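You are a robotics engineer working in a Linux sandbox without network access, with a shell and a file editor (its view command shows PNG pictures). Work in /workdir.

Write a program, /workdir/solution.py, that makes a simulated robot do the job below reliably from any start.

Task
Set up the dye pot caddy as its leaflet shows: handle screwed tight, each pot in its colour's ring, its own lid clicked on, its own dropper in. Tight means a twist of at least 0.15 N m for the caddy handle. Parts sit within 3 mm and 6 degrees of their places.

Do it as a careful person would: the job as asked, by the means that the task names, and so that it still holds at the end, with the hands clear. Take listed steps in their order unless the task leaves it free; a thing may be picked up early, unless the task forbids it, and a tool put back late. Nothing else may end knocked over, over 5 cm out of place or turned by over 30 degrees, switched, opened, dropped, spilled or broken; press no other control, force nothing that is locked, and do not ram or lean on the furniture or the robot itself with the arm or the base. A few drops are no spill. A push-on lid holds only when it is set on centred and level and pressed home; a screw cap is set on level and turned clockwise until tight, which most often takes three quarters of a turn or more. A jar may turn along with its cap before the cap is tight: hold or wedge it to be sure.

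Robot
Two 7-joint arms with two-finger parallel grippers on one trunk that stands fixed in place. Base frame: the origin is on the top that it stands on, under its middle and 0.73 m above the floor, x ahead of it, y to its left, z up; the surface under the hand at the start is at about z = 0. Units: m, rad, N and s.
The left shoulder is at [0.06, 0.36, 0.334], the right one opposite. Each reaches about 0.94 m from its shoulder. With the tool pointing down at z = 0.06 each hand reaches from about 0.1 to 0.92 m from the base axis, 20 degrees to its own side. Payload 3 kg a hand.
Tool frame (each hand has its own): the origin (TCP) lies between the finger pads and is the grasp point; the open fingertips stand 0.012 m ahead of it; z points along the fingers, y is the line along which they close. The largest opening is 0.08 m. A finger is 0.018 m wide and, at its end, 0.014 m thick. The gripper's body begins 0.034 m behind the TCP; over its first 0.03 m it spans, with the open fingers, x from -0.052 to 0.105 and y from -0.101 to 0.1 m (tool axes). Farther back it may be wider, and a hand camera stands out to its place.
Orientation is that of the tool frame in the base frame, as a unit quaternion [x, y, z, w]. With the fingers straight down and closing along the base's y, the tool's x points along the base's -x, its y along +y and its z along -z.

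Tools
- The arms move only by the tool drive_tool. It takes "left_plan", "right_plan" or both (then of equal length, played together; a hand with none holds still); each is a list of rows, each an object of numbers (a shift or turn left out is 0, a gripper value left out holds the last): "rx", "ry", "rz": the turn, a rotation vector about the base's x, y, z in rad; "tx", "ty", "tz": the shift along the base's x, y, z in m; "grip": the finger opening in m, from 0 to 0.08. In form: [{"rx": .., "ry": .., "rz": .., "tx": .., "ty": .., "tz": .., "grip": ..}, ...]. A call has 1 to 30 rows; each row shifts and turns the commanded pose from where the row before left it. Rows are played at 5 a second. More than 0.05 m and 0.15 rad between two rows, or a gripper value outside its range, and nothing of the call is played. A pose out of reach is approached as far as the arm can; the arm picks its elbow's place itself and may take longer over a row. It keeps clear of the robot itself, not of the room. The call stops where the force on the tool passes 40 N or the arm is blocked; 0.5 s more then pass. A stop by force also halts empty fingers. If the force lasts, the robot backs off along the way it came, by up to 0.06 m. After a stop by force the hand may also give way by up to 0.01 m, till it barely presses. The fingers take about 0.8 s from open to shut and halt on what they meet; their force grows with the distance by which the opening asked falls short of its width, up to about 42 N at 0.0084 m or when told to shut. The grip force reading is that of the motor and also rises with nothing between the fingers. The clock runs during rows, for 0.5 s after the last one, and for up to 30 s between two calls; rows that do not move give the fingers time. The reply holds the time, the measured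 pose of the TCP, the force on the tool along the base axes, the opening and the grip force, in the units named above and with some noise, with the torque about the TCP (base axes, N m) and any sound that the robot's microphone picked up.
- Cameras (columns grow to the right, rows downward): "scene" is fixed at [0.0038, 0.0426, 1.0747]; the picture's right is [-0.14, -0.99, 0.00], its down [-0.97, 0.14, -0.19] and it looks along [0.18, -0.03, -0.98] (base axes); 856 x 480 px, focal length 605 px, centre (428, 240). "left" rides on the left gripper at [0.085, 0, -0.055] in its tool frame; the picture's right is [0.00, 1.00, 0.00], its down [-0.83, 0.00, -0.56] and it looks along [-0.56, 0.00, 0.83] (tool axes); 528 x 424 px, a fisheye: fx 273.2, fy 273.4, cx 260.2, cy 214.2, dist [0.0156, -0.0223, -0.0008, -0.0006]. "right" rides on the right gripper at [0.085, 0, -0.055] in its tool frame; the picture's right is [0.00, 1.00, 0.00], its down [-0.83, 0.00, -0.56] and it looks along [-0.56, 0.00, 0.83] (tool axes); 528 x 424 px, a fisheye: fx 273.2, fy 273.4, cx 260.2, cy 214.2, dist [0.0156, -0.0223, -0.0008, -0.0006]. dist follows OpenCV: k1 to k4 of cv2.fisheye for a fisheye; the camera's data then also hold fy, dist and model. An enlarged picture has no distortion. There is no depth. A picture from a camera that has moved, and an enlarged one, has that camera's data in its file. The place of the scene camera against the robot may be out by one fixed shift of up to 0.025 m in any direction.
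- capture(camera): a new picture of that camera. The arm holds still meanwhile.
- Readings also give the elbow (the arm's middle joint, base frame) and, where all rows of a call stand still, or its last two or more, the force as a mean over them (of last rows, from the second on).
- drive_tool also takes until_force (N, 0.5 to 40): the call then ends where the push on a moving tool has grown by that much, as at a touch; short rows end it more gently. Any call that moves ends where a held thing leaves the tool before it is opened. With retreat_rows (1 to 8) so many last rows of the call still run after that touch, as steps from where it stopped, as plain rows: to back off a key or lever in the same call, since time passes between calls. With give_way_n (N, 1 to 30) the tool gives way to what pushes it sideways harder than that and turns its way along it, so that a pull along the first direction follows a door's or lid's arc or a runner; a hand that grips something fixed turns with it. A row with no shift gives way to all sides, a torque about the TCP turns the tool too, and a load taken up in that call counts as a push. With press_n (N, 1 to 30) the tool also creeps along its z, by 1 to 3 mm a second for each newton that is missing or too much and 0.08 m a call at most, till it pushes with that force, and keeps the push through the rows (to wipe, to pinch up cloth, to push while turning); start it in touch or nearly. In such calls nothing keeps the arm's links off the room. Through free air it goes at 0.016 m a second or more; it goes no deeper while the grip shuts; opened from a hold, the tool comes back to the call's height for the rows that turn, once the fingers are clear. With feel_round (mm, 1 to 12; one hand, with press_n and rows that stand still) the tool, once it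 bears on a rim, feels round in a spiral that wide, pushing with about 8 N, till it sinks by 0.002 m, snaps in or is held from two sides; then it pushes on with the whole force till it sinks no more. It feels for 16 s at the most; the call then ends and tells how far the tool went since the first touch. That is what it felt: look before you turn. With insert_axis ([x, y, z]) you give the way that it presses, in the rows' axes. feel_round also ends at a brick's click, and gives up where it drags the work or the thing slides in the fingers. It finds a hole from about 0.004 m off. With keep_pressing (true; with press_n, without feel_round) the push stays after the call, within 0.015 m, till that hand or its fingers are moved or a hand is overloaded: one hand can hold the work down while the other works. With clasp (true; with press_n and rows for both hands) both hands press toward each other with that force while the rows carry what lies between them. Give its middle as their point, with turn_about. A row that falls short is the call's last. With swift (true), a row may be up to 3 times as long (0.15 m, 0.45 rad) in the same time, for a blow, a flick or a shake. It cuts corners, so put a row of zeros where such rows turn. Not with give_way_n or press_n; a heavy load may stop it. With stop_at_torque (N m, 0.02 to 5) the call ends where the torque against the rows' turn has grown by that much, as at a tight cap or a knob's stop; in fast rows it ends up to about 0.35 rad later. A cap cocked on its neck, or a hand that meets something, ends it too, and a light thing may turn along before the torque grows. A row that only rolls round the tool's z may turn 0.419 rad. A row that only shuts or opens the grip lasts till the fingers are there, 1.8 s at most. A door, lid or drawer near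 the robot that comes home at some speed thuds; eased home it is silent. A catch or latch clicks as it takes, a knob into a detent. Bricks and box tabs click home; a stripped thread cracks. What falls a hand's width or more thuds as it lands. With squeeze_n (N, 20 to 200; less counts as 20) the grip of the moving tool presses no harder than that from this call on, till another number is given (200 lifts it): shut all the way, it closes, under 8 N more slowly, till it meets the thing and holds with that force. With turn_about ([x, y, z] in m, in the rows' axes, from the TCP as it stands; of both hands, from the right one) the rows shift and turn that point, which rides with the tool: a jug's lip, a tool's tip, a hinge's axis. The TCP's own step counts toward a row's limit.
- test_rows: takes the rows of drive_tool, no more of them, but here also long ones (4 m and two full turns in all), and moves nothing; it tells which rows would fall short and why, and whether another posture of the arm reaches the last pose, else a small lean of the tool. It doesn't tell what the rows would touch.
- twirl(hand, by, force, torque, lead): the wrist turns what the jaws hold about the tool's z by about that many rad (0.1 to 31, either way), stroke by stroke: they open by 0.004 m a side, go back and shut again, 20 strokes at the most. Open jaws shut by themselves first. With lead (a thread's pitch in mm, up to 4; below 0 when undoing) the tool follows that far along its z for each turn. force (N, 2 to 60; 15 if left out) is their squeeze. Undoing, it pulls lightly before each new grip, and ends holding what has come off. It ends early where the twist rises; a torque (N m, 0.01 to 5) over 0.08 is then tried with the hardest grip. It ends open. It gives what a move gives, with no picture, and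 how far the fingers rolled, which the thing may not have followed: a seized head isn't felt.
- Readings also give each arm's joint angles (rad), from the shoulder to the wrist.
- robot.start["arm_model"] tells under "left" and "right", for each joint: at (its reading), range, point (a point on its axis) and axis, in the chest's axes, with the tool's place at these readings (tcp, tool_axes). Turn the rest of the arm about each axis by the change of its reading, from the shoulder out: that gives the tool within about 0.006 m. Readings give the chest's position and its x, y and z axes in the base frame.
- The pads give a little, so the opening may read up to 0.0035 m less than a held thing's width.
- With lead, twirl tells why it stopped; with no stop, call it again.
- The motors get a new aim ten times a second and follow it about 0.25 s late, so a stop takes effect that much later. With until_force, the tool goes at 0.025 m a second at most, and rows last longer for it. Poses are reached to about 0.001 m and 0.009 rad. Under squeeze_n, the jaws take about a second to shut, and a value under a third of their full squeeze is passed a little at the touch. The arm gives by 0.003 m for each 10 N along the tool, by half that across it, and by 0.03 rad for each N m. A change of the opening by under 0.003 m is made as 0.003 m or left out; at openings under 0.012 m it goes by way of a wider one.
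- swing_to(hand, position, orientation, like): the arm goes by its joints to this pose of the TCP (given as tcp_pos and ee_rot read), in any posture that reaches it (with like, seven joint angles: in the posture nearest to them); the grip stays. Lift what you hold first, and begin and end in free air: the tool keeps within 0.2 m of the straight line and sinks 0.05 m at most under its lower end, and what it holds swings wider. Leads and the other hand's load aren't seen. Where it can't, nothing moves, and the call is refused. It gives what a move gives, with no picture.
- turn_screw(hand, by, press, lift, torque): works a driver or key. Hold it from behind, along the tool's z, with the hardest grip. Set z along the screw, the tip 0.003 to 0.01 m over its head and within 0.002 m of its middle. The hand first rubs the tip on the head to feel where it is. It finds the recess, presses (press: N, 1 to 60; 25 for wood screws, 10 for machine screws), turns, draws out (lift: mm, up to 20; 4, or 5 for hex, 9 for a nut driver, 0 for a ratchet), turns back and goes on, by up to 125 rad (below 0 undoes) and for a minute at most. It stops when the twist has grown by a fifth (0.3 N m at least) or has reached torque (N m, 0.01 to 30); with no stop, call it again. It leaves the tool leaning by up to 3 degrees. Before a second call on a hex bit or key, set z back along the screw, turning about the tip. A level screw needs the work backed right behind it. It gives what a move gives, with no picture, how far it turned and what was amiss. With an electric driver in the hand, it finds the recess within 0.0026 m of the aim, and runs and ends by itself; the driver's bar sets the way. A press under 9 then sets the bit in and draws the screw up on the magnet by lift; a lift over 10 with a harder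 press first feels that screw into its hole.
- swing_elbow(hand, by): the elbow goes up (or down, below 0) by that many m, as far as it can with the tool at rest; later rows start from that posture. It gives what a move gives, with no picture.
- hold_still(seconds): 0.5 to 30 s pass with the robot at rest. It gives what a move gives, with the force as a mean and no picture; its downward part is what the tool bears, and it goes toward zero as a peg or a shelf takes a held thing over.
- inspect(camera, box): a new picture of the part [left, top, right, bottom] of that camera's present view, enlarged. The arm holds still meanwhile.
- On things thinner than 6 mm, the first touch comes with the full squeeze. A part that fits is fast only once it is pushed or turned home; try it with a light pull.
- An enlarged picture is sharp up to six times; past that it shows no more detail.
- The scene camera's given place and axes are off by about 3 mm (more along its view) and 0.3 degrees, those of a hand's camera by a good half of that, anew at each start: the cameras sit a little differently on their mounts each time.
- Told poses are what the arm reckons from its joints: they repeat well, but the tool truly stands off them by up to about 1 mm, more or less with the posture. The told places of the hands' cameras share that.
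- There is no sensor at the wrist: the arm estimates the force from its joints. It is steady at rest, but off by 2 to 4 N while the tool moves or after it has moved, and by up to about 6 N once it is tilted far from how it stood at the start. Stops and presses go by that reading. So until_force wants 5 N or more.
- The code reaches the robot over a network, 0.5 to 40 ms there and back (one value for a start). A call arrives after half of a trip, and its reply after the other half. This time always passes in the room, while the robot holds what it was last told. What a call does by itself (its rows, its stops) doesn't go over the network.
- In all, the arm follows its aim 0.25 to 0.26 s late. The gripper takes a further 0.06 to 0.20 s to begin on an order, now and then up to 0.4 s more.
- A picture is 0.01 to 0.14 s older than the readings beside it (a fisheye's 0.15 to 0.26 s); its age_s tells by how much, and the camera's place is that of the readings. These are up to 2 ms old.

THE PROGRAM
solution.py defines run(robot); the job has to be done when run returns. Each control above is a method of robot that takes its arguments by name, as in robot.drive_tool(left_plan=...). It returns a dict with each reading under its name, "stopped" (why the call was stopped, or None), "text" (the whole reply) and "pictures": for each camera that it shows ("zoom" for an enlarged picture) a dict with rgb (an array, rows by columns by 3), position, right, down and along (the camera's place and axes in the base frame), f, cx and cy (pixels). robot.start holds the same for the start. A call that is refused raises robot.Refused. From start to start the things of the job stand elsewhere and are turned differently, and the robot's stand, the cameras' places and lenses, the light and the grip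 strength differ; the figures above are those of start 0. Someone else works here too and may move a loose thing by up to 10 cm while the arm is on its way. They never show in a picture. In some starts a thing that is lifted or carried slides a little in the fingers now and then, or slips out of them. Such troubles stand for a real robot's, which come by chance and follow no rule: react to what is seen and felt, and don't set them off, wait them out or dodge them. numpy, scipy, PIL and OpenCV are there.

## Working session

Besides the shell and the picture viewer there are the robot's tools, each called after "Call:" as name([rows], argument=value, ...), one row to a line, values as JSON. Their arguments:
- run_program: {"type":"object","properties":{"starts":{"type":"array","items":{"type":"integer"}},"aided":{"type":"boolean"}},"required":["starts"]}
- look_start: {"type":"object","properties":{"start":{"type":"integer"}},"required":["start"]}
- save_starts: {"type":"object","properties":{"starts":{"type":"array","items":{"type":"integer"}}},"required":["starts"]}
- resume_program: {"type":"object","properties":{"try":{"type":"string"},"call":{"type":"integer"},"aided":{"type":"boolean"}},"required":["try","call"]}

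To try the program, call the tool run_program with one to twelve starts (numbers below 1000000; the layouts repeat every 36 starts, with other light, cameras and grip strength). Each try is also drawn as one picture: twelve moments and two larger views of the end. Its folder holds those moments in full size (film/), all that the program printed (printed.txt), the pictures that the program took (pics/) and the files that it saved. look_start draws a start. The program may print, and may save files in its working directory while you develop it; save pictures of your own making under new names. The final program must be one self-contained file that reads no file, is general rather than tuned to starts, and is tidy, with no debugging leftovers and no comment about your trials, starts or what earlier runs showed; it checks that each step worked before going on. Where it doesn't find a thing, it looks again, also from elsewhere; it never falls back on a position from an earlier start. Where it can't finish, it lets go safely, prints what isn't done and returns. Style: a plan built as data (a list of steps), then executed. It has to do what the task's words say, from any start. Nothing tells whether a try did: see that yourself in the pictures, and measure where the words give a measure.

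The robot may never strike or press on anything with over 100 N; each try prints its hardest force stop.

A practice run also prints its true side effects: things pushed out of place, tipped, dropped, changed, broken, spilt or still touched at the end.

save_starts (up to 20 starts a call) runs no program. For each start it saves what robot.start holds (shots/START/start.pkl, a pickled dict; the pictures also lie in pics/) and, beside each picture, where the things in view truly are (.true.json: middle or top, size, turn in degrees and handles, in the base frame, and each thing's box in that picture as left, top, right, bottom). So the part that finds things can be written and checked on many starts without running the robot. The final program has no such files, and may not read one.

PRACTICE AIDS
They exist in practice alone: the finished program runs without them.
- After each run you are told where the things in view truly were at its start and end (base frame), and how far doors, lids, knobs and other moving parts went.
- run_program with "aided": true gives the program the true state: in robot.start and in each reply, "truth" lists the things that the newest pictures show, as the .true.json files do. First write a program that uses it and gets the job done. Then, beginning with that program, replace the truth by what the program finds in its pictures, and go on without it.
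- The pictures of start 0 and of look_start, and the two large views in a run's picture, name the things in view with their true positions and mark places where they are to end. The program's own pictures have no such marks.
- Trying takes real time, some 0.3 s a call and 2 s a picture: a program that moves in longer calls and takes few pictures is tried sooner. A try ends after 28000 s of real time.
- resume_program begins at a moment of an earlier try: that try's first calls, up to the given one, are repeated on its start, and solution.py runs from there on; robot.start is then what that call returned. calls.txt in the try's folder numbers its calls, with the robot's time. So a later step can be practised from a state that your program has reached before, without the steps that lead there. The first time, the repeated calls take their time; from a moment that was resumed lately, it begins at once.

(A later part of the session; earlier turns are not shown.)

```bash
cd /workdir; cat dev/parts/60_motion.py
```

```text
# ---------------------------------------------------------------------------------- planning moves

@dataclass
class Grasp:
    """A way to hold a part as it rests."""
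    tools: np.ndarray       # tool poses that hold it alike, at different angles round its axis
    opening: float
    width: float
    slant: float            # angle between the fingers and the part's axis
    penalty: float


@dataclass
class Stance:
    """A way to bring the tool to a part or a place: it swings to a look-out and goes straight on from there."""
    hand: str
    path: np.ndarray        # tool poses from the look-out to the contact
    joints: np.ndarray      # posture at the look-out
    cost: float
    grasp: Grasp = None

    def is_like(self, other):
        return (self.hand == other.hand and length(self.joints - other.joints) < .4
                and np.allclose(self.path[:, 2, 2:], other.path[:, 2, 2:], atol=.008))


def tool_pose(point, yaw, tilt):
    """Fingers down, then tilted (above 0 the camera rises) and turned."""
    return pose_of(point, about_z(yaw) @ FINGERS_DOWN @ about_y(tilt))


def kept_above(tool, level, opening):
    """The tool drawn back till its open fingertips clear a level."""
    back = UP if abs(tool[2, 1]) < .01 else tool[:3, 2] / tool[2, 2]
    return shifted(tool, back * max(level + .0015 - lowest_tip(tool, opening), 0))


def end_grasps(part, upturned=False):
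    """The ways to hold a part by its upper end, or by the lower one where that is up."""
    spec, frame, ledge = part.spec, part.pose, part.spec.ledge
    width = spec.width_at(spec.height - spec.grip if upturned else spec.grip)
    opening = width + .014 if part.astray or upturned else spec.opening
    if upturned:
        frame, ledge = frame @ pose_of(UP * spec.height, FINGERS_DOWN), 0.
    for tilt in TILTS:
        tools = [frame @ kept_above(tool_pose(UP * spec.grip, yaw, tilt), ledge, opening) for yaw in YAWS]
        tools = [tool for tool in tools if tool[2, 2] < -.3]
        if tools:
            yield Grasp(np.array(tools), opening, width, np.pi - abs(tilt) if upturned else abs(tilt), 2.5 * abs(tilt))


def side_grasps(part):
    """The ways to hold a lying part across its axis. Fingers that come askew turn it as they close."""
    spec, pose, axis = part.spec, part.pose, part.pose[:3, 2]
    for height, side, tilt in itertools.product((spec.grip, *spec.lying_grips), (1, -1), LYING_TILTS):
        width, point = spec.width_at(height), placed(pose, UP * height)
        square, floor = tool_pose(point, heading(side * axis), tilt), part.astray * max(point[2] - .009, 0)
        if apart(HAND_BALLS, load_balls(part, np.linalg.inv(square) @ pose)) < .002:
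            continue
        slant = np.arccos(-square[:3, 2] @ axis) if height > spec.profile[0][1] else np.pi
        for turns, opening, penalty in ((np.outer(ROLLS, axis), width + .014, 0.),
                                        (np.outer(SKEWS, UP), 1.3 * width + .028, 2.))[:1 + part.astray]:
            tools = [kept_above(pose_of(point, turn @ square[:3, :3]), floor, opening) for turn in turn_by(turns)]
            tools = [tool for tool in tools if length(tool[:3, 3] - point) < .008]
            if tools and opening < .08:
                yield Grasp(np.array(tools), opening, width, slant, penalty + 1.5 * (LYING_TILTS[0] - side * tilt))


def grasps(part):
    """The ways to hold a part as it rests, the best first."""
    lean, (upright, upturned) = lean_of(part.pose) / DEG, (100, 100) if part.kind == 'lid' else (45, 135)
    found = side_grasps(part) if upright < lean < upturned else end_grasps(part, lean >= upturned)
    return sorted(found, key=lambda grasp: grasp.penalty)


def pinched(tool, pose):
    """The pose of a part in the tool's frame, once the closing fingers have centred it and turned it square."""
    pose = np.linalg.inv(tool) @ pose
    point, axis = placed(pose, UP * np.linalg.inv(pose)[2, 3]), pose[:3, 2]
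    return pose_of(point * [1, 0, 1], turn_onto(axis, axis * [1, 0, 1])) @ shifted(pose, -point)


def path_to(contact, way, aside=0.):
    """Poses from a look-out to the contact; aside takes the look-out away from its camera's side."""
    away = np.cross(contact[:3, 1], UP) * aside
    return np.array([shifted(contact, way * share + away * out)
                     for share, out in ((1, 1), (1, 0), (.55, 0), (.25, 0), (0, 0))])


def placing_paths(part, in_hand, place):
    """Paths that set a held part on a place, with a look-out from which the part hides nothing of it."""
    contact = place @ np.linalg.inv(in_hand)
    eye, depth = placed(contact, CAMERA) - place[:3, 3], part.spec.entry - part.spec.seat
    rise = max(LOOK_OUT - contact[2, 3], depth + .03, .06)
    out, (radius, low) = length(eye[:2]), part.spec.profile[0]
    drop = eye[2] + rise - depth
    aside = np.clip(out + RING_RADIUS - drop * (out - radius - .006) / max(eye[2] - low, .01), 0, .07)
    spins = [place @ pose_of(0, about_z(yaw)) @ np.linalg.inv(place) for yaw in YAWS]
    return [np.array([path_to(spin @ contact, UP * rise, out) for spin in spins]) for out in (aside, 0.)]


def way_off(tool):
    """Where the open tool goes to leave a part that it has set down."""
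    upright = tool[2, 2] < -np.cos(42 * DEG) and abs(tool[2, 1]) < .1
    return shifted(tool, APPROACH * UP if upright else -.055 * tool[:3, 2])


def easy_postures(room, tool):
    """A few clear postures for a pose of the tool, unlike each other and as easy as can be."""
    found, unlike = postures(room.hand, tool), []
    found = found[np.argsort(strain(found))]
    while len(found):
        unlike.append(found[0])
        found = found[length(found - found[0]) > .6]
    return np.array(unlike)[room.of_arm(np.array(unlike)) > TIGHT][:3] if unlike else []


def stances(room, room_to_arrive, paths, letting_go=False):
    """The feasible ways to follow one of these paths, the best first."""
    hand = room.hand
    paths = paths[room.of_hand(paths[:, -1]) > TIGHT] if len(paths) else []
    options = [(path, posture) for path in paths for posture in easy_postures(room, path[-1])]
    if not options:
        return []
    paths, joints = map(np.array, zip(*options))
    good, clear, worst = np.ones(len(joints), bool), 1., 0.
    if letting_go:
        after, good = follow(hand, joints, np.array([way_off(tool) for tool in paths[:, -1]]))
        clear = room.of_arm(after)
    for tools in paths.swapaxes(0, 1)[::-1]:
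        joints, reached = follow(hand, joints, tools)
        good, clear, worst = good & reached, np.minimum(clear, room.of_arm(joints)), np.maximum(worst, strain(joints))
    good &= (clear > TIGHT) & (room_to_arrive.of_arm(joints) > .012)
    costs = worst + 2 * ramp(clear, .025, TIGHT) ** 2
    return [Stance(hand, paths[k], joints[k], costs[k]) for k in np.argsort(costs) if good[k]]


def swing_is_clear(room, a, b, margin_at):
    """Whether the arm can go evenly by its joints from a to b, within the bounds that a swing has."""
    coarse = np.linspace(a, b, 9)
    tools = link_poses(room.hand, coarse)[6]
    points, line = tools[:, :3, 3], tools[-1, :3, 3] - tools[0, :3, 3]
    along = np.clip((points - points[0]) @ line / (line @ line + 1e-9), 0, 1)
    if (length(points - points[0] - along[:, None] * line).max() > .16
            or points[:, 2].min() < points[[0, -1], 2].min() - .035
            or tools[:, 2, 2].max() > tools[[0, -1], 2, 2].max() + .3):
        return False
    way = length(np.diff(points, axis=0)).sum() + .12 * np.abs(b - a)[4:].sum()
    fine = np.linspace(a, b, 2 + int(way / .015))
    return all((room.of_arm(joints) > margin_at(joints)).all() for joints in (coarse, fine))


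def waypoints(room, ends, margin, count):
    """Clear postures to go by: over both ends, round them, and at random between and above them."""
    found, raised, random = [], ends, np.random.default_rng(count)
    for _ in range(3):
        raised, reached = follow(room.hand, raised, link_poses(room.hand, raised)[6] + pose_of(UP * .06) - np.eye(4))
        found += list(raised[reached])
    between = ends[0] + np.clip(random.uniform(-.3, 1.3, (3 * count, 1)), 0, 1) * (ends[1] - ends[0])
    high = np.c_[between[:, 0] + between[:, 2], np.tile(HIGH[1:6], (3 * count, 1)), between[:, 6]]
    more = between + random.random((3 * count, 1)) ** 2 * (high - between) + random.normal(0, .2, (3 * count, 7))
    more = more[within_limits(more)]
    return np.array(found + list(more[room.of_arm(more) > margin + .01][:count])).reshape(-1, 7)


def route(room, start, goal, refused=()):
    """Postures to swing through from start to goal, clear of everything and without the refused swings."""
    def margin_at(joints):
        """Close to an end that is tight, less room has to do."""
        away = length(link_poses(room.hand, joints)[6][:, None, :3, 3] - end_points)
        return np.minimum(margin, (slack + 8 * margin * (away + .05 * length(joints[:, None] - ends))).min(1))

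    def passable(a, b):
        return (all(length(np.r_[a, b] - swing) > .3 for swing in refused) and swing_is_clear(room, a, b, margin_at))

    ends = np.array([start, goal])
    end_points, slack = link_poses(room.hand, ends)[6][:, :3, 3], room.of_arm(ends) - .003
    for margin, count in ((.025, 40), (.015, 100), (.007, 120)):
        nodes = np.r_[ends, waypoints(room, ends, margin, count)]
        costs = length((nodes[:, None] - nodes) * [1, 1, 1, 1, .5, .5, .3]) + .4
        np.fill_diagonal(costs, 0)
        queue, ways = [(0., 0., 0, 0)], {}
        while queue:
            _, cost, node, before = heapq.heappop(queue)
            if node not in ways and (node == 0 or passable(nodes[before], nodes[node])):
                ways[node] = ways[before] + [node] if node else []
                if node == 1:
                    return nodes[ways[1]]
                for after in set(range(len(nodes))) - set(ways):
                    total = cost + costs[node, after]
                    heapq.heappush(queue, (total + costs[after, 1], total, after, node))
    raise Blocked('there is no clear way for the arm')


# ------------------------------------------------------------------------------ the robot's controls

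class Arms:
    """The robot's calls, and the readings that they last gave."""

    def __init__(self, robot):
        self.robot, self.now, self.heard, self.cameras = robot, robot.start, [], {}

    def call(self, name, **arguments):
        try:
            reply = getattr(self.robot, name)(**arguments)
        except self.robot.Refused as refusal:
            raise Blocked(f'{name} was refused: {refusal}') from None
        if 'left_tcp_pos' in reply:
            self.now = reply
        if reply.get('heard'):
            self.heard.append(str(reply['heard']))
        if 'left the tool' in (reply.get('stopped') or ''):     # the fingers take a while to show it
            self.call('hold_still', seconds=1.)
        return reply

    def tool(self, hand):
        return pose_of(self.now[hand + '_tcp_pos'], Rotation.from_quat(self.now[hand + '_ee_rot']).as_matrix())

    def joints(self, hand):
        return np.array(self.now[hand + '_joint angles'])

    def gap(self, hand):
        return self.now[hand + '_finger_gap']

    def push(self, hand):
        """How hard the tool presses down."""
        return self.now[hand + '_force'][2]

    def rows_to(self, hand, goal, step=.03):
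        tool = self.tool(hand)
        move = np.r_[goal[:3, 3] - tool[:3, 3], turn_between(tool, goal)]
        count = int(min(27, 1 + max(length(move[:3]) / step, length(move[3:]) / .08)))
        return [dict(zip(('tx', 'ty', 'tz', 'rx', 'ry', 'rz'), map(float, move / count)))] * count

    def drive(self, hand, rows, **options):
        """Play rows; tells why they were stopped, if they were."""
        return self.call('drive_tool', **{hand + '_plan': rows}, **options)['stopped']

    def miss(self, hand, goal):
        """How far the tool is from a pose, a turn counted at the end of a held part."""
        tool = self.tool(hand)
        return max(length(goal[:3, 3] - tool[:3, 3]), .06 * length(turn_between(tool, goal)))

    def glide(self, hand, goal, within=.003):
        """Move the tool straight to a pose through free air."""
        for _ in range(3):
            if self.miss(hand, goal) < within:
                return
            stopped = self.drive(hand, self.rows_to(hand, goal) + [{}] * 3)
            if stopped:
                raise Trouble(stopped)
        if self.miss(hand, goal) > .003:
            raise Blocked('the arm falls short')

    def feel(self, hand, goal, force):
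        """Move the tool slowly toward a pose till it meets something."""
        return self.drive(hand, self.rows_to(hand, goal, .004) + [{}] * 2, until_force=force)

    def press(self, hand, force, **options):
        return self.drive(hand, [{}] * 6, press_n=force, insert_axis=[0, 0, -1], **options)

    def ease(self, hand):
        """Take the load off a tool that presses down."""
        if self.push(hand) > 5:
            self.drive(hand, [{'tz': .0003 * (self.push(hand) - 2)}, {}, {}])

    def grip(self, hand, gap, **options):
        if abs(self.gap(hand) - gap) > .003:
            self.drive(hand, [{'grip': gap}, {}], **options)

    def roll(self, hand, angle, step, **options):
        """Turn the tool about the vertical."""
        count = int(min(28, 1 + abs(angle) / step))
        return self.drive(hand, [{'rz': float(angle / count)}] * count + [{}], **options)

    def check_path(self, hand, path):
        shifts = np.diff(np.r_[[self.tool(hand)[:3, 3]], path[:, :3, 3]], axis=0)
        rows = [dict(zip(('tx', 'ty', 'tz'), map(float, shift))) for shift in shifts]
        if self.call('test_rows', **{hand + '_plan': rows}).get(hand + ' hand would fall short'):
            raise Blocked('the arm would fall short')

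    def swing(self, hand, joints):
        goal = link_poses(hand, joints)[6, 0]
        stopped = self.call('swing_to', hand=hand, position=goal[:3, 3].tolist(), like=joints.tolist(),
                            orientation=Rotation.from_matrix(goal[:3, :3]).as_quat().tolist())['stopped']
        if stopped:
            raise Trouble(stopped)

    def picture(self, hand, of=None):
        """A new picture: the whole view, or enlarged round some points. The first one calibrates the camera."""
        if of is None:
            self.call('hold_still', seconds=.5)
            data = self.call('capture', camera=hand)['pictures'][hand]
        else:
            data = self.call('inspect', camera=hand, box=self.box_round(hand, of))['pictures']['zoom']
        tool, gap = self.tool(hand), self.gap(hand)
        if hand not in self.cameras:
            white = white_of(data['rgb'])
            first = Picture(data, white, tool, gap)
            self.cameras[hand] = first, white, mount_of(first)
        _, white, mount = self.cameras[hand]
        return Picture(data, white, tool, gap, mount)

    def box_round(self, hand, points):
        first = self.cameras[hand][0]
        pixels = first.project(placed(first.tool @ np.linalg.inv(self.tool(hand)), points))
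        half = np.clip(np.ptp(pixels, axis=0).max() / 2 + 15, 60, 190)
        middle = np.clip((pixels.min(0) + pixels.max(0)) / 2, half, first.size - half)
        return [int(edge) for edge in (*middle - half, *middle + half)]
```

```bash
cd /workdir; cat dev/parts/40_world.py; cat dev/strayplan.py; cat dev/tail.py; cat dev/drop2.py
```

```text
# -------------------------------------------------------------------------- what stands on the table

def solid(centre, top, half=(0., 0.), radius=0., yaw=0., taper=0.):
    """A rounded box that stands on the table; with taper it narrows upward like a tent."""
    return [centre[0], centre[1], np.cos(yaw), np.sin(yaw), *half, radius, top, taper]


def distance_to(solids, points):
    """The distance from each point to the nearest solid, below 0 inside one."""
    x, y, cos, sin, half_u, half_v, radius, top, taper = np.array(solids, np.float32).T
    points = np.asarray(points, np.float32)
    dx, dy, z = points[..., :1] - x, points[..., 1:2] - y, points[..., 2:]
    u = (np.abs(dx * cos + dy * sin) - half_u + taper * z) / np.hypot(1, taper)
    v = np.abs(dy * cos - dx * sin) - half_v
    side = np.hypot(np.maximum(u, 0), np.maximum(v, 0)) + np.minimum(np.maximum(u, v), 0) - radius
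    over = z - top
    return (np.hypot(np.maximum(side, 0), np.maximum(over, 0)) + np.minimum(np.maximum(side, over), 0)).min(-1)


def corners_of(one, margin):
    x, y, cos, sin, half_u, half_v, radius, top, taper = one
    rim = ROUND[1::3]
    flats = [(np.sign(rim) * [half_u - taper * z, half_v] + rim * (radius + margin), z) for z in (0, top + margin)]
    return np.concatenate([np.c_[flat @ [[cos, sin], [-sin, cos]] + [x, y], np.full(len(rim), z)] for flat, z in flats])


def solid_of(part, pose):
    ends = placed(pose, [[0, 0, 0], [0, 0, part.spec.height]])
    radius = part.spec.radius if part.kind != 'handle' or lies(pose) else .019
    top = ends[:, 2].max() + radius * np.sin(lean_of(pose))
    return solid(ends.mean(0), top, (length((ends[1] - ends[0])[:2]) / 2, 0), radius, heading(ends[1] - ends[0]))


def tent(front, half):
    depth = LEAFLET_TOP * np.tan(LEAFLET_LEAN)
    return solid(placed(front, [depth, 0, 0]), LEAFLET_TOP, (depth, half), .003, heading(front[:, 0]),
                 np.tan(LEAFLET_LEAN))


def accounted_for(picture, known, margin=.008):
    """The pixels that the known solids may cover."""
    mask = np.zeros(picture.size[::-1], np.uint8)
    for corners in (corners_of(one, margin) for one in known):
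        if picture.shows(np.r_[corners, [corners.mean(0)]]).any():
            picture.paint(mask, corners)
    return mask


def strange_pixels(picture, accounted, colours):
    """The pixels of these colours that are not accounted for."""
    strange = np.uint8(np.max([picture.maps[colour] for colour in colours], 0) > .5) & ~accounted
    return cv2.morphologyEx(strange, cv2.MORPH_OPEN, np.ones((3, 3)))


def taken_up(pictures, known, palettes, points):
    """For each set of colours: which points lie on strange pixels in most pictures, and on bare ones in no near one."""
    votes, views = np.zeros((len(palettes), *points.shape[:-1])), 0
    for picture in pictures:
        accounted, pixels = accounted_for(picture, known), picture.project(points).reshape(len(points), -1, 2)
        shown = picture.shows(points)
        plain = shown & (length(points - picture.eye) < .6) & (picture.sample(accounted, pixels).reshape(shown.shape) == 0)
        views += shown
        for vote, colours in zip(votes, palettes):
            strange = cv2.dilate(strange_pixels(picture, accounted, colours), np.ones((5, 5)))
            vote += np.where(picture.sample(strange, pixels).reshape(shown.shape), shown, plain * -len(pictures))
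    return votes > .7 * views


class World:
    """Where the parts, the caddy, the leaflet and all other things are."""

    def __init__(self):
        self.handle = Part('handle', 'wood')
        self.parts = [self.handle] + [Part(kind, colour) for kind in ('pot', 'lid', 'dropper') for colour in COLOURS]
        self.caddy = self.leaflet = self.block = None
        self.others = [solid((.4, 0), .15, (.4, 1.2)), solid((.65, 0), .28, (.22, 1.2))]    # till they are seen
        self.strangers = []                 # the same, as seen before anything fell

    def part(self, kind, colour):
        return next(part for part in self.parts if (part.kind, part.colour) == (kind, colour))

    def caddy_model(self, colours=COLOURS):
        return [(colour, stack(part.kind for part in self.parts if part.home and part.colour == colour),
                 pose_of([*RINGS[colour], 0])) for colour in colours]

    def place_of(self, part):
        """The pose of a part when it is home."""
        return self.caddy @ pose_of([*RINGS.get(part.colour, (0, 0)), part.spec.seat])

    def located(self, but=()):
        """The parts whose poses are known, each with its pose."""
        return [(part, self.place_of(part) if part.home else part.pose) for part in self.parts
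                if part not in but and (part.home or part.pose is not None)]

    def board(self):
        return solid(self.caddy[:, 3], BOARD_TOP, (BOARD_HALF, BOARD_HALF), yaw=heading(self.caddy[:, 0]))

    def known(self, but=()):
        solids = [solid_of(part, pose) for part, pose in self.located(but)]
        if self.caddy is not None:
            solids.append(self.board())
        if self.leaflet is not None:
            solids.append(tent(self.leaflet, LEAFLET_HALF))
        return solids

    def solids(self, but=()):
        wall = None if self.leaflet is None else solid((self.leaflet[0, 3] + LEAFLET_TO_WALL + .5, 0), 2., (.5, 2.))
        return self.known(but) + self.others + ROBOT_STAND + [one for one in (self.block, wall) if one]

    def under(self, part):
        """The parts that are home in the same ring."""
        return [one for one in self.parts if one.home and one.colour == part.colour and one is not part]

    def sighting(self, pictures, part):
        """How much better the pictures bear out a ring with this part on it than without it."""
        before, scores = part.home, []
        for part.home in (True, False):
            model = self.caddy_model([part.colour])
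            poses = [fit([one], model, self.caddy, [.001, .001, .0003, 0, 0, 0], (.003, .0015)) for one in pictures]
            scores.append([agreement(one, model, pose, .0009) for one, pose in zip(pictures, poses)])
        part.home = before
        return np.mean(np.subtract(*scores))

    def read(self, pictures):
        """Find everything anew in pictures of the whole table. Gives the parts that were not found."""
        def best(found, earlier):
            weight, pose = max(found, key=lambda one: one[0], default=(0, None))
            return pose if weight > .15 else earlier

        def open_to_parts(pose):
            point = pose[:3, 3] * [1, 1, 0]
            return -.2 < point[0] < .8 and abs(point[1]) < .8 and distance_to(closed, point) > 0

        self.leaflet = best(search(pictures, LEAFLET, np.eye(4), lambda pose: pose[0, 0] > .7), self.leaflet)
        closed = ROBOT_STAND[:1] + ([] if self.leaflet is None else [tent(self.leaflet, LEAFLET_HALF)])
        self.caddy = best(search(pictures, self.caddy_model(), np.eye(4), open_to_parts), self.caddy)
        loose = [part for part in self.parts if not part.home]
        if self.caddy is None or self.leaflet is None:
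            return loose
        for part in loose:
            part.pose = None
        closed = self.known()
        found = [(weight * likely, pose, part) for part in loose for rest, likely in part.rests()
                 for weight, pose in search(pictures, part.model, rest, open_to_parts)]
        for weight, pose, part in sorted(found, key=lambda one: -one[0]):
            if weight > .15 and part.pose is None and distance_to(self.known(), part.middle(pose)) > .004:
                part.pose = pose
        waiting = [part.pose[:2, 3] for part in loose if part.spec.tube and part.pose is not None and not part.lying]
        if len(waiting) == len(COLOURS):
            centre, sides, angle = cv2.minAreaRect(np.float32(waiting))
            self.block = solid(centre, BLOCK_TOP, np.array(sides) / 2 + BLOCK_RIM, yaw=angle * DEG)
        return [part for part in loose if part.pose is None]

    def read_others(self, pictures):
        """Find all that does not belong to the job."""
        self.others = self.leaflets_beside(pictures)
        self.others += self.clutter(pictures)
        self.strangers = self.strangers or self.others

    def leaflets_beside(self, pictures):
        """Tents for the leaflets of other jobs, which stand in one row with ours."""
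        tents = []
        for side in (1, -1):
            across, height = np.meshgrid(side * np.arange(LEAFLET_HALF + .06, .9, .01), np.arange(.03, .22, .01))
            points = self.leaflet[:3, 3] + np.stack([height * np.tan(LEAFLET_LEAN), across, height], -1)
            drawn = np.flatnonzero(taken_up(pictures, self.known(), [COLOURS], points)[0].sum(0) > 1)
            edge = across[0, drawn[0] if len(drawn) else -1] - side * LEAFLET_MARGIN
            tents.append(tent(pose_of(self.leaflet[:3, 3] + [0, edge + side * .4, 0]), .4))
        return tents

    def clutter(self, pictures):
        """Boxes round all other coloured things."""
        step, known, boxes = .006, self.known() + self.others, []
        grid = np.stack(np.meshgrid(np.arange(0, .7, step), np.arange(-.8, .8, step), np.arange(.015, .14, .012),
                                    indexing='ij'), -1)
        for taken in taken_up(pictures, known, [(colour,) for colour in COLOURS + ('other',)], grid):
            tops = (taken * grid[..., 2]).max(-1)
            for level in (.01, .045, .08):
                count, labels = cv2.connectedComponents(np.uint8(tops > level))
                for cells in (labels == label for label in range(1, count)):
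                    if taken[cells].sum() > 5:
                        centre, sides, angle = cv2.minAreaRect(np.float32(grid[..., 0, :2][cells]))
                        top = tops[cells].max() + .012 if level > .07 else min(tops[cells].max() + .012, level + .04)
                        boxes.append(solid(centre, top, np.array(sides) / 2, step / 2, angle * DEG))
        return boxes

    def clues(self, picture, part, on_board=False):
        """For each pixel, from -1 to 1, how it speaks against or for a fallen part on its ray."""
        wooden = [self.board()] + [self.block] * bool(self.block)
        alike = accounted_for(picture, [tent(self.leaflet, LEAFLET_HALF)] + self.strangers)
        hiding = accounted_for(picture, wooden[on_board:] + ROBOT_STAND, 0)
        if part is self.handle:
            alike |= accounted_for(picture, wooden, .002)
            for ring, (radius, value) in itertools.product(RINGS.values(), ((.034, 0), (.028, 1))):
                for mask in (alike, hiding):
                    picture.paint(mask, placed(self.caddy, [[*rim, BOARD_TOP] for rim in ring + ROUND * radius]), value)
        else:
            alike |= picture.silhouette(self.caddy_model([part.colour]), self.caddy)
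        for other, pose in self.located([part]):
            (alike if other.colour == part.colour else hiding)[picture.silhouette(other.whole_model, pose) > 0] = 1
        alike, colour = cv2.dilate(alike, np.ones((3, 3))), picture.maps[part.colour]
        shown = picture.shows(picture.on_level(np.indices(picture.size).T, .02))
        return (colour * (1 - alike) - (1 - colour) * (1 - (alike | hiding))) * shown

    def whereabouts(self, pictures, part):
        """Points at which a fallen part may be, the most likely first."""
        grid = np.stack(np.meshgrid(np.arange(-.1, .72, .008), self.leaflet[1, 3] + np.arange(-.52, .52, .008),
                                    np.arange(.01, .12, .008)), -1)
        votes = sum(picture.sample(self.clues(picture, part), picture.project(grid.reshape(len(grid), -1, 3)))
                    for picture in pictures)
        heaps = uniform_filter(np.maximum(votes, 0).reshape(grid.shape[:3]) ** 2, 3)
        points = [] if part.pose is None else [part.middle(part.pose)]
        for _ in range(2):
            near = length(grid - grid[heaps == heaps.max()][0]) < part.spec.height / 2 + .02
            points.append(np.average(grid[near], 0, heaps[near] ** 2 + 1e-9))
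            heaps[near] = 0
        points.insert(-1, part.middle(self.place_of(part)))
        return [point for k, point in enumerate(points) if all(length(point - other) > .04 for other in points[:k])]

    def trace(self, pictures, close, part, point):
        """The pose of a fallen part near a point, however it has come to rest, and the weight of the evidence."""
        def weight(pose):
            rays = rays_near(close, clues[-len(close):], part.middle(pose), size, 20000)
            share = clues_met(spec, pose[None, :3, 3], pose[None, :3, 2], rays)[0] / 20000 * 4 * size ** 2 / area
            signs = [agreement(picture, part.model, pose, .001) + (part.kind == 'lid' and hole_seen(picture, pose))
                     for picture in close]
            self.debug.append((share, np.mean(signs)))
            return (share + np.mean(signs)) * (.7 if spec.tube and lean_of(pose) > 135 * DEG else 1)

        self.debug = []
        spec, on_board = part.spec, bool(distance_to([self.board()], point * [1, 1, 0]) < -.005)
        size, area = spec.height / 2 + .025, max(2 * np.trapezoid(*np.array(spec.profile).T), np.pi * spec.radius ** 2)
        clues = [self.clues(picture, part, on_board) for picture in pictures + close]
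        found = list(likely_poses(pictures + close, clues, part, point))
        found += [fit(close, part.model, pose, [.001] * 3 + [.03] * 3, (.003, .0015), part.middle(pose))
                  for pose in found]
        expected = [self.place_of(part)]
        if part.pose is not None:
            expected.append(fit(close, part.model, part.pose, [.003, .003, .0003, 0, 0, .05], CLOSE_REACHES[1:]))
        return max([(weight(pose), pose) for pose in found] + [(1.1 * weight(pose), pose) for pose in expected],
                   key=lambda one: one[0])

    def settle(self, part, pose):
        """Take note of where a fallen part is; it may have fallen straight into its place, but a lid needs its click."""
        part.home = part.kind in ('pot', 'dropper') and part.agree(pose, self.place_of(part))
        part.pose, part.astray = (None, False) if part.home else (pose, True)
import sys; sys.path.insert(0,'/workdir/dev')
from fake import *
import copy
def plan(R,W,part,pose,label,quiet=False):
    s=int(R.split('start')[1]); start=pickle.load(open(f'/workdir/shots/{s%36}/start.pkl','rb'))
    class Rb: pass
    Rb.start=start; job=FakeJob(Rb); job.arms=FakeArms(start); job.arms.job=job; job.notes=[]; job.worst=0; job.last=None
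    job.world=W; job.arms.q={h:S.PARKED.copy() for h in S.HANDS}; job.cur=part; job.fresh=True
    part.pose,part.astray,part.home=pose,True,False
    t0=time.time()
    try: job.fit_part(part); res='ok'
    except S.Trouble as e: res='FAIL %s'%str(e)[-40:]
    if not quiet or res!='ok': print(label,part.colour[0],part.kind,part.middle(pose).round(3),'lean %.0f'%(S.lean_of(pose)/S.DEG),','.join(job.notes),res,'%.0fs'%(time.time()-t0),flush=True)
    return job
def stray_cases(runs):
    for R in runs:
        t=Try(S,R.split('/')[-1]); ns=sorted(t.meta); poses=pickle.load(open(t.R+'/traced.pkl','rb'))
        first=pickle.load(open(sorted(glob.glob(t.R+'/world*.pkl'))[0],'rb'))['others']
        for d in pickle.load(open(t.R+'/drops.pkl','rb')):
            if d['part'] in poses:
                W=t.world(ns[d['pics'][0]]); W.others=list(first); part=W.parts[d['part']]
                for p in W.parts:
                    if p.kind==part.kind: break
                    p.home,p.pose=True,None
                yield R,W,part,poses[d['part']]
if __name__=='__main__':
    for R,W,part,pose in stray_cases(sys.argv[2:]):
        if part.kind in('pot','dropper') and part.agree(pose,W.place_of(part)): continue
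        if S.lies(pose) and part.kind in sys.argv[1]: plan(R,W,part,pose,R[-2:])


# ---- debug harness (not part of the final program)
import time as _time, traceback as _tb, pickle as _pk
np.set_printoptions(precision=4, suppress=True, linewidth=200)
_L = open('log.txt', 'w'); _S = {'n': 0, 'truth': [], 'job': None}
def _log(*a):
    job = _S['job']; sc = _S.pop('scores', None)
    print('%4d %6.1f' % (_S['n'], job.arms.now['time'] if job else 0), *a, *(['score', *sc] if sc else []), file=_L, flush=True)
def _true(kind, point):
    name = {'handle': 'caddy handle', 'pot': 'dye pot', 'lid': 'pot lid', 'dropper': 'dropper', 'caddy': 'pot caddy'}[kind]
    c = [t for t in _S['truth'] if t['name'] == name]
    if not c: return ''
    t = min(c, key=lambda t: length(np.array(t['centre']) - point))
    return 'ERR %s tilt %s' % (((point - t['centre']) * 1e3).round(1), t.get('tilt')) + (' yaw %s' % t.get('yaw') if kind == 'caddy' else '')
def _mid(part, pose): return placed(pose, UP * part.spec.height / 2)
_call = Arms.call
def _c(self, name, **k):
    try: r = _call(self, name, **k)
    except Trouble as e:
        _log('   REFUSED', str(e)[:200]); raise
    _S['n'] += 1
    if r.get('truth'): _S['truth'] = r['truth']
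    h = k.get('hand') or k.get('camera') or ('left' if 'left_plan' in k else 'right')
    o = {a: b for a, b in k.items() if not a.endswith('_plan') and a not in ('hand', 'position', 'orientation', 'like', 'camera', 'insert_axis')}
    if name in ('drive_tool', 'swing_to', 'twirl'):
        rows = k.get(h + '_plan', [])
        d = np.sum([[x.get(a, 0) for a in ('tx', 'ty', 'tz', 'rx', 'ry', 'rz')] for x in rows], 0) if rows else ''
        _log('   ', name[:5], h[0], d if name != 'swing_to' else 'dq %.2f' % np.abs(self.joints(h) - k['like']).max(), o or '', '-> p', self.tool(h)[:3, 3], 'F', np.round(r[h + '_force'], 0),
             'gap', r[h + '_finger_gap'], 'STOP: ' + r['stopped'] if r['stopped'] else '', 'HEARD ' + str(r['heard']) if r.get('heard') else '',
             'tq %s' % r[h + '_wrist_torque'] if 'stop_at_torque' in k else '')
    elif name != 'hold_still': _log('   ', name, h[0], o or '', 'SHORT ' + r[h + ' hand would fall short'] if r.get(h + ' hand would fall short') else '')
    return r
Arms.call = _c
def _wrap(name, before=None, after=None):
    f = getattr(Job, name)
    def g(self, *a, **k):
        _S['job'] = self; t0 = _time.process_time()
        if before: _log(name, before(self, *a))
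        try: r = f(self, *a, **k)
        except Trouble as e:
            if not getattr(e, 'seen', 0): _log(name, 'TROUBLE', e)
            e.seen = 1; raise
        if after: _log(name, after(self, r, *a), 'cpu %.1f' % (_time.process_time() - t0) if _time.process_time() - t0 > 4 else '')
        return r
    setattr(Job, name, g)
def _state(job):
    W = job.world
    return {'parts': [(p.pose, p.home) for p in W.parts], 'caddy': W.caddy, 'leaflet': W.leaflet, 'block': W.block, 'others': list(W.others), 'hand': job.hand, 'turned': job.turned}
def _world(job):
    W = job.world
    _pk.dump(_state(job), open('world%03d.pkl' % _S['n'], 'wb'))
    return ' '.join('%s:%s' % (p.colour[0] + p.kind[0].upper(), 'H' if p.home else None if p.pose is None else str(_mid(p, p.pose)[:2].round(3)) + 'L' * int(p.lying)) for p in W.parts) + ' caddy %s %.1f' % (W.caddy[:2, 3], heading(W.caddy[:, 0]) / DEG)
def _tilt(T): return 'yaw %.0f tilt %.0f roll %.0f' % (heading(T[:, 1]) / DEG - 90, np.arctan2(T[2, 0], -T[2, 2]) / DEG, np.arcsin(T[2, 1]) / DEG)
def _inhand(s):
    d = s.hold.pose; o = _S['ih']; g = UP * s.hold.part.spec.grip
    return 'by %s swing %.1f lean %.1f %s' % ((placed(d - o, g) * 1e3).round(1), (np.arctan2(d[0, 2], -d[2, 2]) - np.arctan2(o[0, 2], -o[2, 2])) / DEG, lean_of(s.tool @ d) / DEG, _true(s.hold.part.kind, _mid(s.hold.part, s.tool @ d)))
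_wrap('start'); _wrap('finish', lambda s: '==========')
_wrap('survey', None, lambda s, r, *a: _world(s))
_wrap('fit_part', lambda s, p: (_world(s), '========== %s' % p)[1], lambda s, r, p: 'done')
_wrap('tighten', lambda s: '==========', lambda s, r: 'turned %.1f' % s.turned)
_wrap('recover', lambda s, *a: '!!!!!!')
_wrap('check_surroundings'); _wrap('travel'); _wrap('glide')
_wrap('take', lambda s, p, o: '%s %d options' % (p, len(o)), lambda s, r, p, o: bool(s.hold))
_wrap('put_down', lambda s, p: '%s lean %.0f' % (p[0][:3, 3], lean_of(p[0]) / DEG) if isinstance(p, list) and p else 'back')
_wrap('take_stance', None, lambda s, r, o: '%s %s cost %.2f q %s' % (r.hand, _tilt(r.path[-1]), r.cost, r.joints.round(2)) if r else 'NONE of %d' % len(o))
_wrap('look_at', None, lambda s, r, p, *a: '%s moved %.1f %s' % (p, r * 1e3, _true(p.kind, _mid(p, p.pose))))
_wrap('look_in_hand', None, lambda s, r: _inhand(s))
_lih = Job.look_in_hand
def _lih2(s): _S['ih'] = s.hold.pose; return _lih(s)
Job.look_in_hand = _lih2
_wrap('look_at_caddy', None, lambda s, r, *a: '%s %.1f %s' % (s.world.caddy[:3, 3], heading(s.world.caddy[:, 0]) / DEG, _true('caddy', s.world.caddy[:3, 3] + [0, 0, .019])))
_wrap('check_home', None, lambda s, r, p: '%s' % (_true(p.kind, _mid(p, s.world.place_of(p)))))
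_wrap('seat', None, lambda s, r, p, place: '%s height %.1f mm, off %s' % (r, s.height_over(place) * 1e3, (((s.tool @ s.hold.pose)[:2, 3] - place[:2, 3]) * 1e3).round(1)))
_run = run
def run(robot):
    try: _run(robot)
    except Exception:
        _log(_tb.format_exc()); print(_tb.format_exc()[-600:])
    _log('END cpu %.0f' % _time.process_time())
_P = []; _picture = Arms.picture
def _pic(self, hand, of=None):
    p = _picture(self, hand, of); job = _S['job']; W = job.world
    by = [f.name for f in _tb.extract_stack() if f.name in ('look_closely', 'look_round', 'check_surroundings', 'look_at', 'look_in_hand', 'look_at_caddy', 'check_home')][-1]
    _P.append(dict(_state(job), n=_S['n'], hand=hand, tool=p.tool, gap=p.gap, white=self.cameras[hand][1], eye=self.cameras[hand][2], by=by,
                   held=W.parts.index(job.hold.part) if job.hold else None, in_hand=job.hold and job.hold.pose, truth=_S['truth']))
    _pk.dump(_P, open('pics.pkl', 'wb'))
    return p
Arms.picture = _pic
_agreement = agreement
def agreement(picture, model, pose, slack):
    r = _agreement(picture, model, pose, slack)
    if picture.dist is None: _S.setdefault('scores', []).append('%.2f' % r)
    return r
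_trace = World.trace
def _tr(self, pictures, close, part, point):
    w, pose = _trace(self, pictures, close, part, point); _S.pop('scores', None)
    _log('trace', part, point.round(3), len(close), 'w %.2f lean %.0f' % (w, lean_of(pose) / DEG), _mid(part, pose).round(3), _true(part.kind, _mid(part, pose)), ' '.join('%d/%d' % (a * 100, b * 100) for a, b in getattr(self, 'debug', [])))
    return w, pose
World.trace = _tr
_wrap('hunt', None, lambda s, r, p, *a: '%s %s' % (p, 'HOME' if p.home else 'LOST' if p.pose is None else 'astray' if p.astray else 'as read'))
# ---- scripted drops
import json as _json
_D = {'plan': None, 'drops': []}
class Dropped(Trouble): pass
def _drop(job, velocity, phase):
    part, pose = job.hold.part, job.tool @ job.hold.pose
    row = dict(zip(('tx', 'ty', 'tz'), map(float, np.array(velocity) * .2)))
    opening = min(job.hold.grasp.width + .012, .08)
    job.hold = None; _D['plan'] = None; part.astray = True
    job.arms.drive(job.hand, [dict(row, grip=opening), row, {}, {}])
    job.arms.call('hold_still', seconds=2.5)
    _D['last'] = dict(part=job.world.parts.index(part), name=str(part), pose=pose, phase=phase, n=_S['n'])
    _log('DROP', part, phase, pose[:3, 3])
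    raise Dropped('dropped')
_swing = Arms.swing
def _sw(self, hand, joints):
    job = _S['job']
    if job.hold and hand == job.hand and _D['plan'] and _D['plan'][0] == 'swing':
        a = self.joints(hand); pts = link_poses(hand, np.linspace(a, joints, 21))[6][:, :3, 3]; way = length(np.diff(pts, axis=0)).sum()
        if way > .05:
            k = int(_D['plan'][1] * 17) + 1
            _swing(self, hand, a + (joints - a) * k / 20)
            v = (pts[k + 1] - pts[k]) * [1, 1, 0]
            _drop(job, v / (length(v) + 1e-9) * .08, 'swing')
    _swing(self, hand, joints)
Arms.swing = _sw
_lower = Job.lower
def _lo(self, place, entry):
    if _D['plan']:
        h = entry + .01 + (self.height_over(place) - entry - .01) * _D['plan'][1]
        self.way_out = self.tool; self.glide(shifted(self.tool_for(place), UP * h), .006)
        _drop(self, [0, 0, 0], 'lower')
    _lower(self, place, entry)
Job.lower = _lo
_lih3 = Job.look_in_hand
def _l3(self):
    if _D['plan'] and _D['plan'][0] == 'lift':
        self.glide(shifted(self.tool, -UP * .05 * _D['plan'][1]), .006); _drop(self, [0, 0, .05], 'lift')
    _lih3(self)
Job.look_in_hand = _l3

_take = Job.take
def _tk(self, part, options):
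    rnd = _D.setdefault('rnd', np.random.default_rng(int(self.arms.robot.start['pictures']['scene']['rgb'].astype(int).sum())))
    n = _D.setdefault(part, 0)
    want = (n < 3 and rnd.random() < (.4 if part.astray else .75)) if part.kind == 'handle' else n < 1 and rnd.random() < {'pot': .35, 'lid': .35, 'dropper': .3}[part.kind]
    _D['plan'] = (rnd.choice(['lift', 'swing', 'lower'], p=[.15, .6, .25]), rnd.random()) if want else None
    _D[part] += want
    return _take(self, part, options)
Job.take = _tk
```

```bash
cd /workdir; cat dev/parts/50_body.py; ls runs; cat dev/sum.sh dev/dsum.sh
```

```text
# -------------------------------------------------------------------------------- the robot's body

# The right arm; the left one is its mirror image at the same joint readings.
SHOULDER, UPPER_ARM, FOREARM, TO_TCP = np.array([[.06, -.36, .334], [.0825, 0, .316], [-.0825, 0, .384],
                                                 [-.088, 0, .207]])
CHAIN = ((SHOULDER, 2), (0, 1), (0, 2), (UPPER_ARM, 1), (FOREARM, 2), (0, 1), (TO_TCP, 2))    # offset, axis
LOWEST = np.array([-2.80, -1.66, -2.80, .75, -2.20, -.40, -3.58])
HIGHEST = np.array([2.80, 1.66, 2.80, 2.99, 2.20, 2.20, 2.01])
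EASY = np.array([.3, .1, 0., 2.2, 0., .8, -.8])
HIGH = np.array([0., -.3, 0., 2., 0., 1.44, 0.])
PARKED = np.array([0., -.35, -1.1, 1.8, -.3, 1.45, 0.])
FINGERS_DOWN = np.diag([-1., 1., -1.])
CAMERA = np.array([.085, 0, -.055])


def beads(a, b, count, radius):
    return np.c_[np.linspace(a, b, count), np.full(count, radius)]


# Balls (x, y, z, radius) that cover the links, each in the frame of its joint.
ARM_BALLS = {
    1: beads((0, -.07, 0), (0, .07, 0), 3, .07),
    2: beads((0, 0, .08), (.03, 0, .26), 4, .075),
    3: np.r_[beads((0, -.06, 0), (0, .06, 0), 2, .075), beads((-.0825, 0, .08), (-.0825, 0, .3), 4, .072)],
    4: beads((0, -.055, 0), (0, .055, 0), 3, .068),
    5: beads((-.088, 0, -.035), (-.088, 0, .085), 5, .053),
}
HAND_BALLS = np.r_[
    beads((0, -.082, -.054), (0, .082, -.054), 11, .021), beads((0, -.072, -.080), (0, .072, -.080), 7, .033),
    beads((.011, -.094, -.043), (.011, .094, -.043), 2, .01), beads((-.011, -.094, -.043), (-.011, .094, -.043), 2, .01),
    beads((0, -.07, -.125), (0, .07, -.125), 3, .035), beads((-.038, 0, -.066), (-.038, 0, -.078), 2, .018),
    beads((.05, 0, -.085), (.07, 0, -.08), 2, .012), [(.09, 0, -.074, .024)]]
FINGER_BALLS = np.array([(0, .007, .003, .0105), (0, .011, -.012, .012), (0, .018, -.026, .013)])
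# The foot and the bracket of the mast, and the arms' bases with the room that the robot keeps round them.
ROBOT_STAND = [solid((0, 0), .07, radius=.055), solid((-.031, 0), .115, (.099, .028), .01)] + [
    one for y in (.36, -.36) for one in (solid((.021, y), .144, (.049, .007), .084), solid((.06, y), .35, radius=.072))]
MAST_BALLS = beads((-.01, 0, .1), (-.17, 0, .85), 20, .045)


def mirrored(hand, poses):
    signs = np.array([1, 1 if hand == 'right' else -1, 1, 1])
    return poses * signs * signs[:, None]


def link_poses(hand, joints):
    """The frames of the seven joints, the last of them the tool's, for a batch of postures."""
    pose, poses = np.eye(4), []
    for angles, (offset, axis) in zip(np.atleast_2d(joints).T, CHAIN):
        step = np.tile(pose_of(offset), (len(angles), 1, 1))
        step[:, :3, :3] = (about_y if axis == 1 else about_z)(angles)
        pose = pose @ step
        poses.append(pose)
    return mirrored(hand, np.array(poses))


def within_limits(joints):
    return ((joints > LOWEST) & (joints < HIGHEST)).all(-1)


def strain(joints):
    """How awkward postures are: far from the easy one, or near the end of a joint's range."""
    room = np.minimum(joints - LOWEST, HIGHEST - joints)
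    return ((joints - EASY) ** 2 @ [.1, .15, .2, .1, .2, .1, .02]) + (ramp(room, .3, 0) ** 2).sum(-1) * .6


def postures(hand, tool):
    """All postures that put the tool at a pose, one for each step of the last joint."""
    tool = mirrored(hand, tool)
    q7 = np.arange(LOWEST[6], HIGHEST[6], .03)
    flange = tool[:3, :3] @ about_z(-q7)
    to_wrist = tool[:3, 3] - flange @ TO_TCP - SHOULDER
    upper, fore, found = length(UPPER_ARM), length(FOREARM), []
    with np.errstate(invalid='ignore'):
        q4 = (np.arctan2(UPPER_ARM[0], UPPER_ARM[2]) - np.arctan2(FOREARM[0], FOREARM[2])
              + np.arccos((length(to_wrist) ** 2 - upper ** 2 - fore ** 2) / (2 * upper * fore)))
        in_forearm, in_flange = about_y(-q4) @ UPPER_ARM + FOREARM, np.einsum('nji,nj->ni', flange, to_wrist)
        swing = np.arccos(in_forearm[:, 2] / np.hypot(in_flange[:, 0], in_flange[:, 2]))
        for wrist, side in itertools.product((1, -1), repeat=2):
            q6 = (np.arctan2(-in_flange[:, 0], in_flange[:, 2]) + wrist * swing + 2) % (2 * np.pi) - 2
            turned = np.einsum('nij,nj->ni', about_y(q6), in_flange)
            q5 = np.arctan2(turned[:, 1], -turned[:, 0])
            arm = flange @ about_y(-q6) @ about_z(-q5) @ about_y(-q4)
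            found.append(np.c_[np.arctan2(side * arm[:, 1, 2], side * arm[:, 0, 2]), side * np.arccos(arm[:, 2, 2]),
                               np.arctan2(side * arm[:, 2, 1], -side * arm[:, 2, 0]), q4, q5, q6, q7])
        found = np.concatenate(found)
        return found[within_limits(found)]


def follow(hand, joints, tools):
    """The postures reached by moving the tool to nearby poses with the least joint motion, and which are good."""
    tools = mirrored(hand, tools)
    for _ in range(5):
        frames = link_poses('right', joints)
        turn = Rotation.from_matrix(tools[..., :3, :3] @ frames[6, :, :3, :3].swapaxes(1, 2)).as_rotvec()
        miss = np.c_[tools[..., :3, 3] - frames[6, :, :3, 3], .3 * turn]
        axes = np.array([frame[:, :3, axis] for frame, (_, axis) in zip(frames, CHAIN)])
        slopes = np.concatenate([np.cross(axes, frames[6, :, :3, 3] - frames[..., :3, 3]), .3 * axes], -1).swapaxes(0, 1)
        joints = joints + (slopes @ np.linalg.solve(slopes.swapaxes(1, 2) @ slopes + 1e-4 * np.eye(6), miss[..., None]))[..., 0]
    return joints, (length(miss) < .001) & within_limits(joints)


def moved_balls(frames, balls):
    centres = balls[:, :3] @ frames[:, :3, :3].swapaxes(1, 2) + frames[:, None, :3, 3]
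    return np.concatenate([centres, np.broadcast_to(balls[:, 3:], centres[..., :1].shape)], -1)


def finger_balls(gap):
    one = FINGER_BALLS + [0, gap / 2, 0, 0]
    return np.r_[one, one * [1, -1, 1, 1]]


def lowest_tip(tools, gap):
    """The height of the lowest corner of the fingertips."""
    return tools[..., 2, 3] - np.abs(tools[..., 2, :3]) @ [.009, gap / 2 + .01, .012]


def load_balls(part, in_hand):
    spec = part.spec
    heights = np.linspace(.01, spec.height - .01, 1 + int(spec.height / .014))
    radii = [max(spec.radius_at(height + np.array([-.01, 0, .01]))) for height in heights]
    return np.c_[placed(in_hand, np.outer(heights, UP)), radii]


def apart(ones, others):
    """The least distance between two sets of balls."""
    between = ones[..., :, None, :].astype(np.float32) - (others * [1, 1, 1, -1])[..., None, :, :].astype(np.float32)
    return (length(between[..., :3]) - between[..., 3]).min((-1, -2))


class Room:
    """The free room round one arm, while the other one stands still."""

    def __init__(self, hand, solids, other_joints, gap, load, daring):
        self.hand, self.solids, self.gap, self.daring = hand, solids, gap, daring
        self.tips = np.r_[finger_balls(gap), load]
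        other = link_poses(HANDS[1 - HANDS.index(hand)], other_joints)
        self.fixed = np.concatenate([MAST_BALLS] + [moved_balls(other[k], balls)[0] for k, balls in ARM_BALLS.items()]
                                    + [moved_balls(other[6], np.array([(0, 0, -.06, .13)]))[0]])

    def of_hand(self, tools):
        balls = moved_balls(tools, np.r_[self.tips, HAND_BALLS])
        over_table = (balls[..., 2] - balls[..., 3])[:, 2 * len(FINGER_BALLS):].min(1)
        over_table[lowest_tip(tools, self.gap) < -.002] = -1
        return np.minimum((distance_to(self.solids, balls[..., :3]) - balls[..., 3]).min(1), over_table) + self.daring

    def of_arm(self, joints):
        frames = link_poses(self.hand, joints)
        links = [moved_balls(frames[k], balls) for k, balls in ARM_BALLS.items()]
        near, far = np.concatenate(links[:2], 1), np.concatenate(links[2:], 1)
        end = np.concatenate(links[3:] + [moved_balls(frames[6], np.r_[HAND_BALLS[::2], HAND_BALLS[-1:], self.tips])], 1)
        return np.min([self.of_hand(frames[6]), apart(end, near), apart(np.concatenate([near, far, end], 1), self.fixed),
                       (np.minimum(distance_to(self.solids, far[..., :3]), far[..., 2]) - far[..., 3]).min(1)], 0)


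002_start1
005_start0
006_start0
007_start28
008_start0
009_start0
010_start0
011_start0
012_start0
013_start0
013_start1
013_start10
013_start11
013_start13
013_start15
013_start19
013_start21
013_start29
013_start3
013_start7
013_start9
014_start0
015_start0
016_start0
017_start0
018_start0
019_start0
020_start0
021_start10
021_start26
021_start3
021_start4
022_start0
023_start1
023_start13
023_start5
023_start8
024_start112
024_start115
024_start117
024_start118
024_start119
024_start120
024_start123
024_start127
024_start137
024_start139
024_start142
024_start143
025_start151
025_start154
025_start155
025_start156
025_start163
025_start173
025_start178
025_start179
026_start180
026_start182
026_start183
026_start184
026_start186
026_start189
026_start190
026_start194
027_start10
028_start226
028_start231
028_start232
028_start233
028_start234
028_start236
028_start237
028_start238
028_start239
028_start240
028_start241
028_start242
029_start0
029_start1
029_start11
029_start13
029_start15
029_start18
029_start4
029_start9
030_start312
030_start315
030_start316
030_start318
030_start319
030_start320
030_start321
031_start0
031_start1
031_start4
031_start9
#!/bin/bash
# anomalies of tries
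for r in "$@"; do echo "== $r $(tail -1 $r/log.txt)"
grep -E 'seat False|TROUBLE|REFUSED|NONE|SHORT|thud|put_down|tighten turned|Traceback|take False|look_in_hand by.*(-|[ \[])([3-9]|[1-9][0-9])\.[0-9]*[] ].*swing' $r/log.txt | sed -E 's/ +/ /g; s/height //; s/swing_to was refused: //; s/; nothing moved//; s/SHORT row ([0-9]) \(row [0-9]: the arm would/SHORT\1/; s/; no clear.*//; s/^ ?([0-9]+) [0-9.]+ /\1 /' | cut -c1-${W:-110} | tr '\n' '|'; echo; done
#!/bin/bash
for r in "$@"; do echo "== $r $(tail -1 $r/log.txt)"
grep -E ' DROP | trace |hunt .*(HOME|LOST|as read)|seat False|TROUBLE|Traceback|Error|take False|put_down .*(lean [5-9]|back)' $r/log.txt | grep -v 'TROUBLE dropped' | sed -E 's/ +/ /g; s/height //; s/^ ?([0-9]+) [0-9.]+ /\1 /; s/ score.*//; s/( -?[0-9]+\/-?[0-9]+)+$//; s/trace ([a-z]+ )+\[[^]]*\]/tr/; s/DROP (.*) \[.* ([0-9.]+) ?\]/\nDROP \1 \2/; s/0\.([0-9]{3})/.\1/g' | cut -c1-${W:-110} | tr '\n' '|' | sed 's/|DROP/\nDROP/g'; echo; done
```

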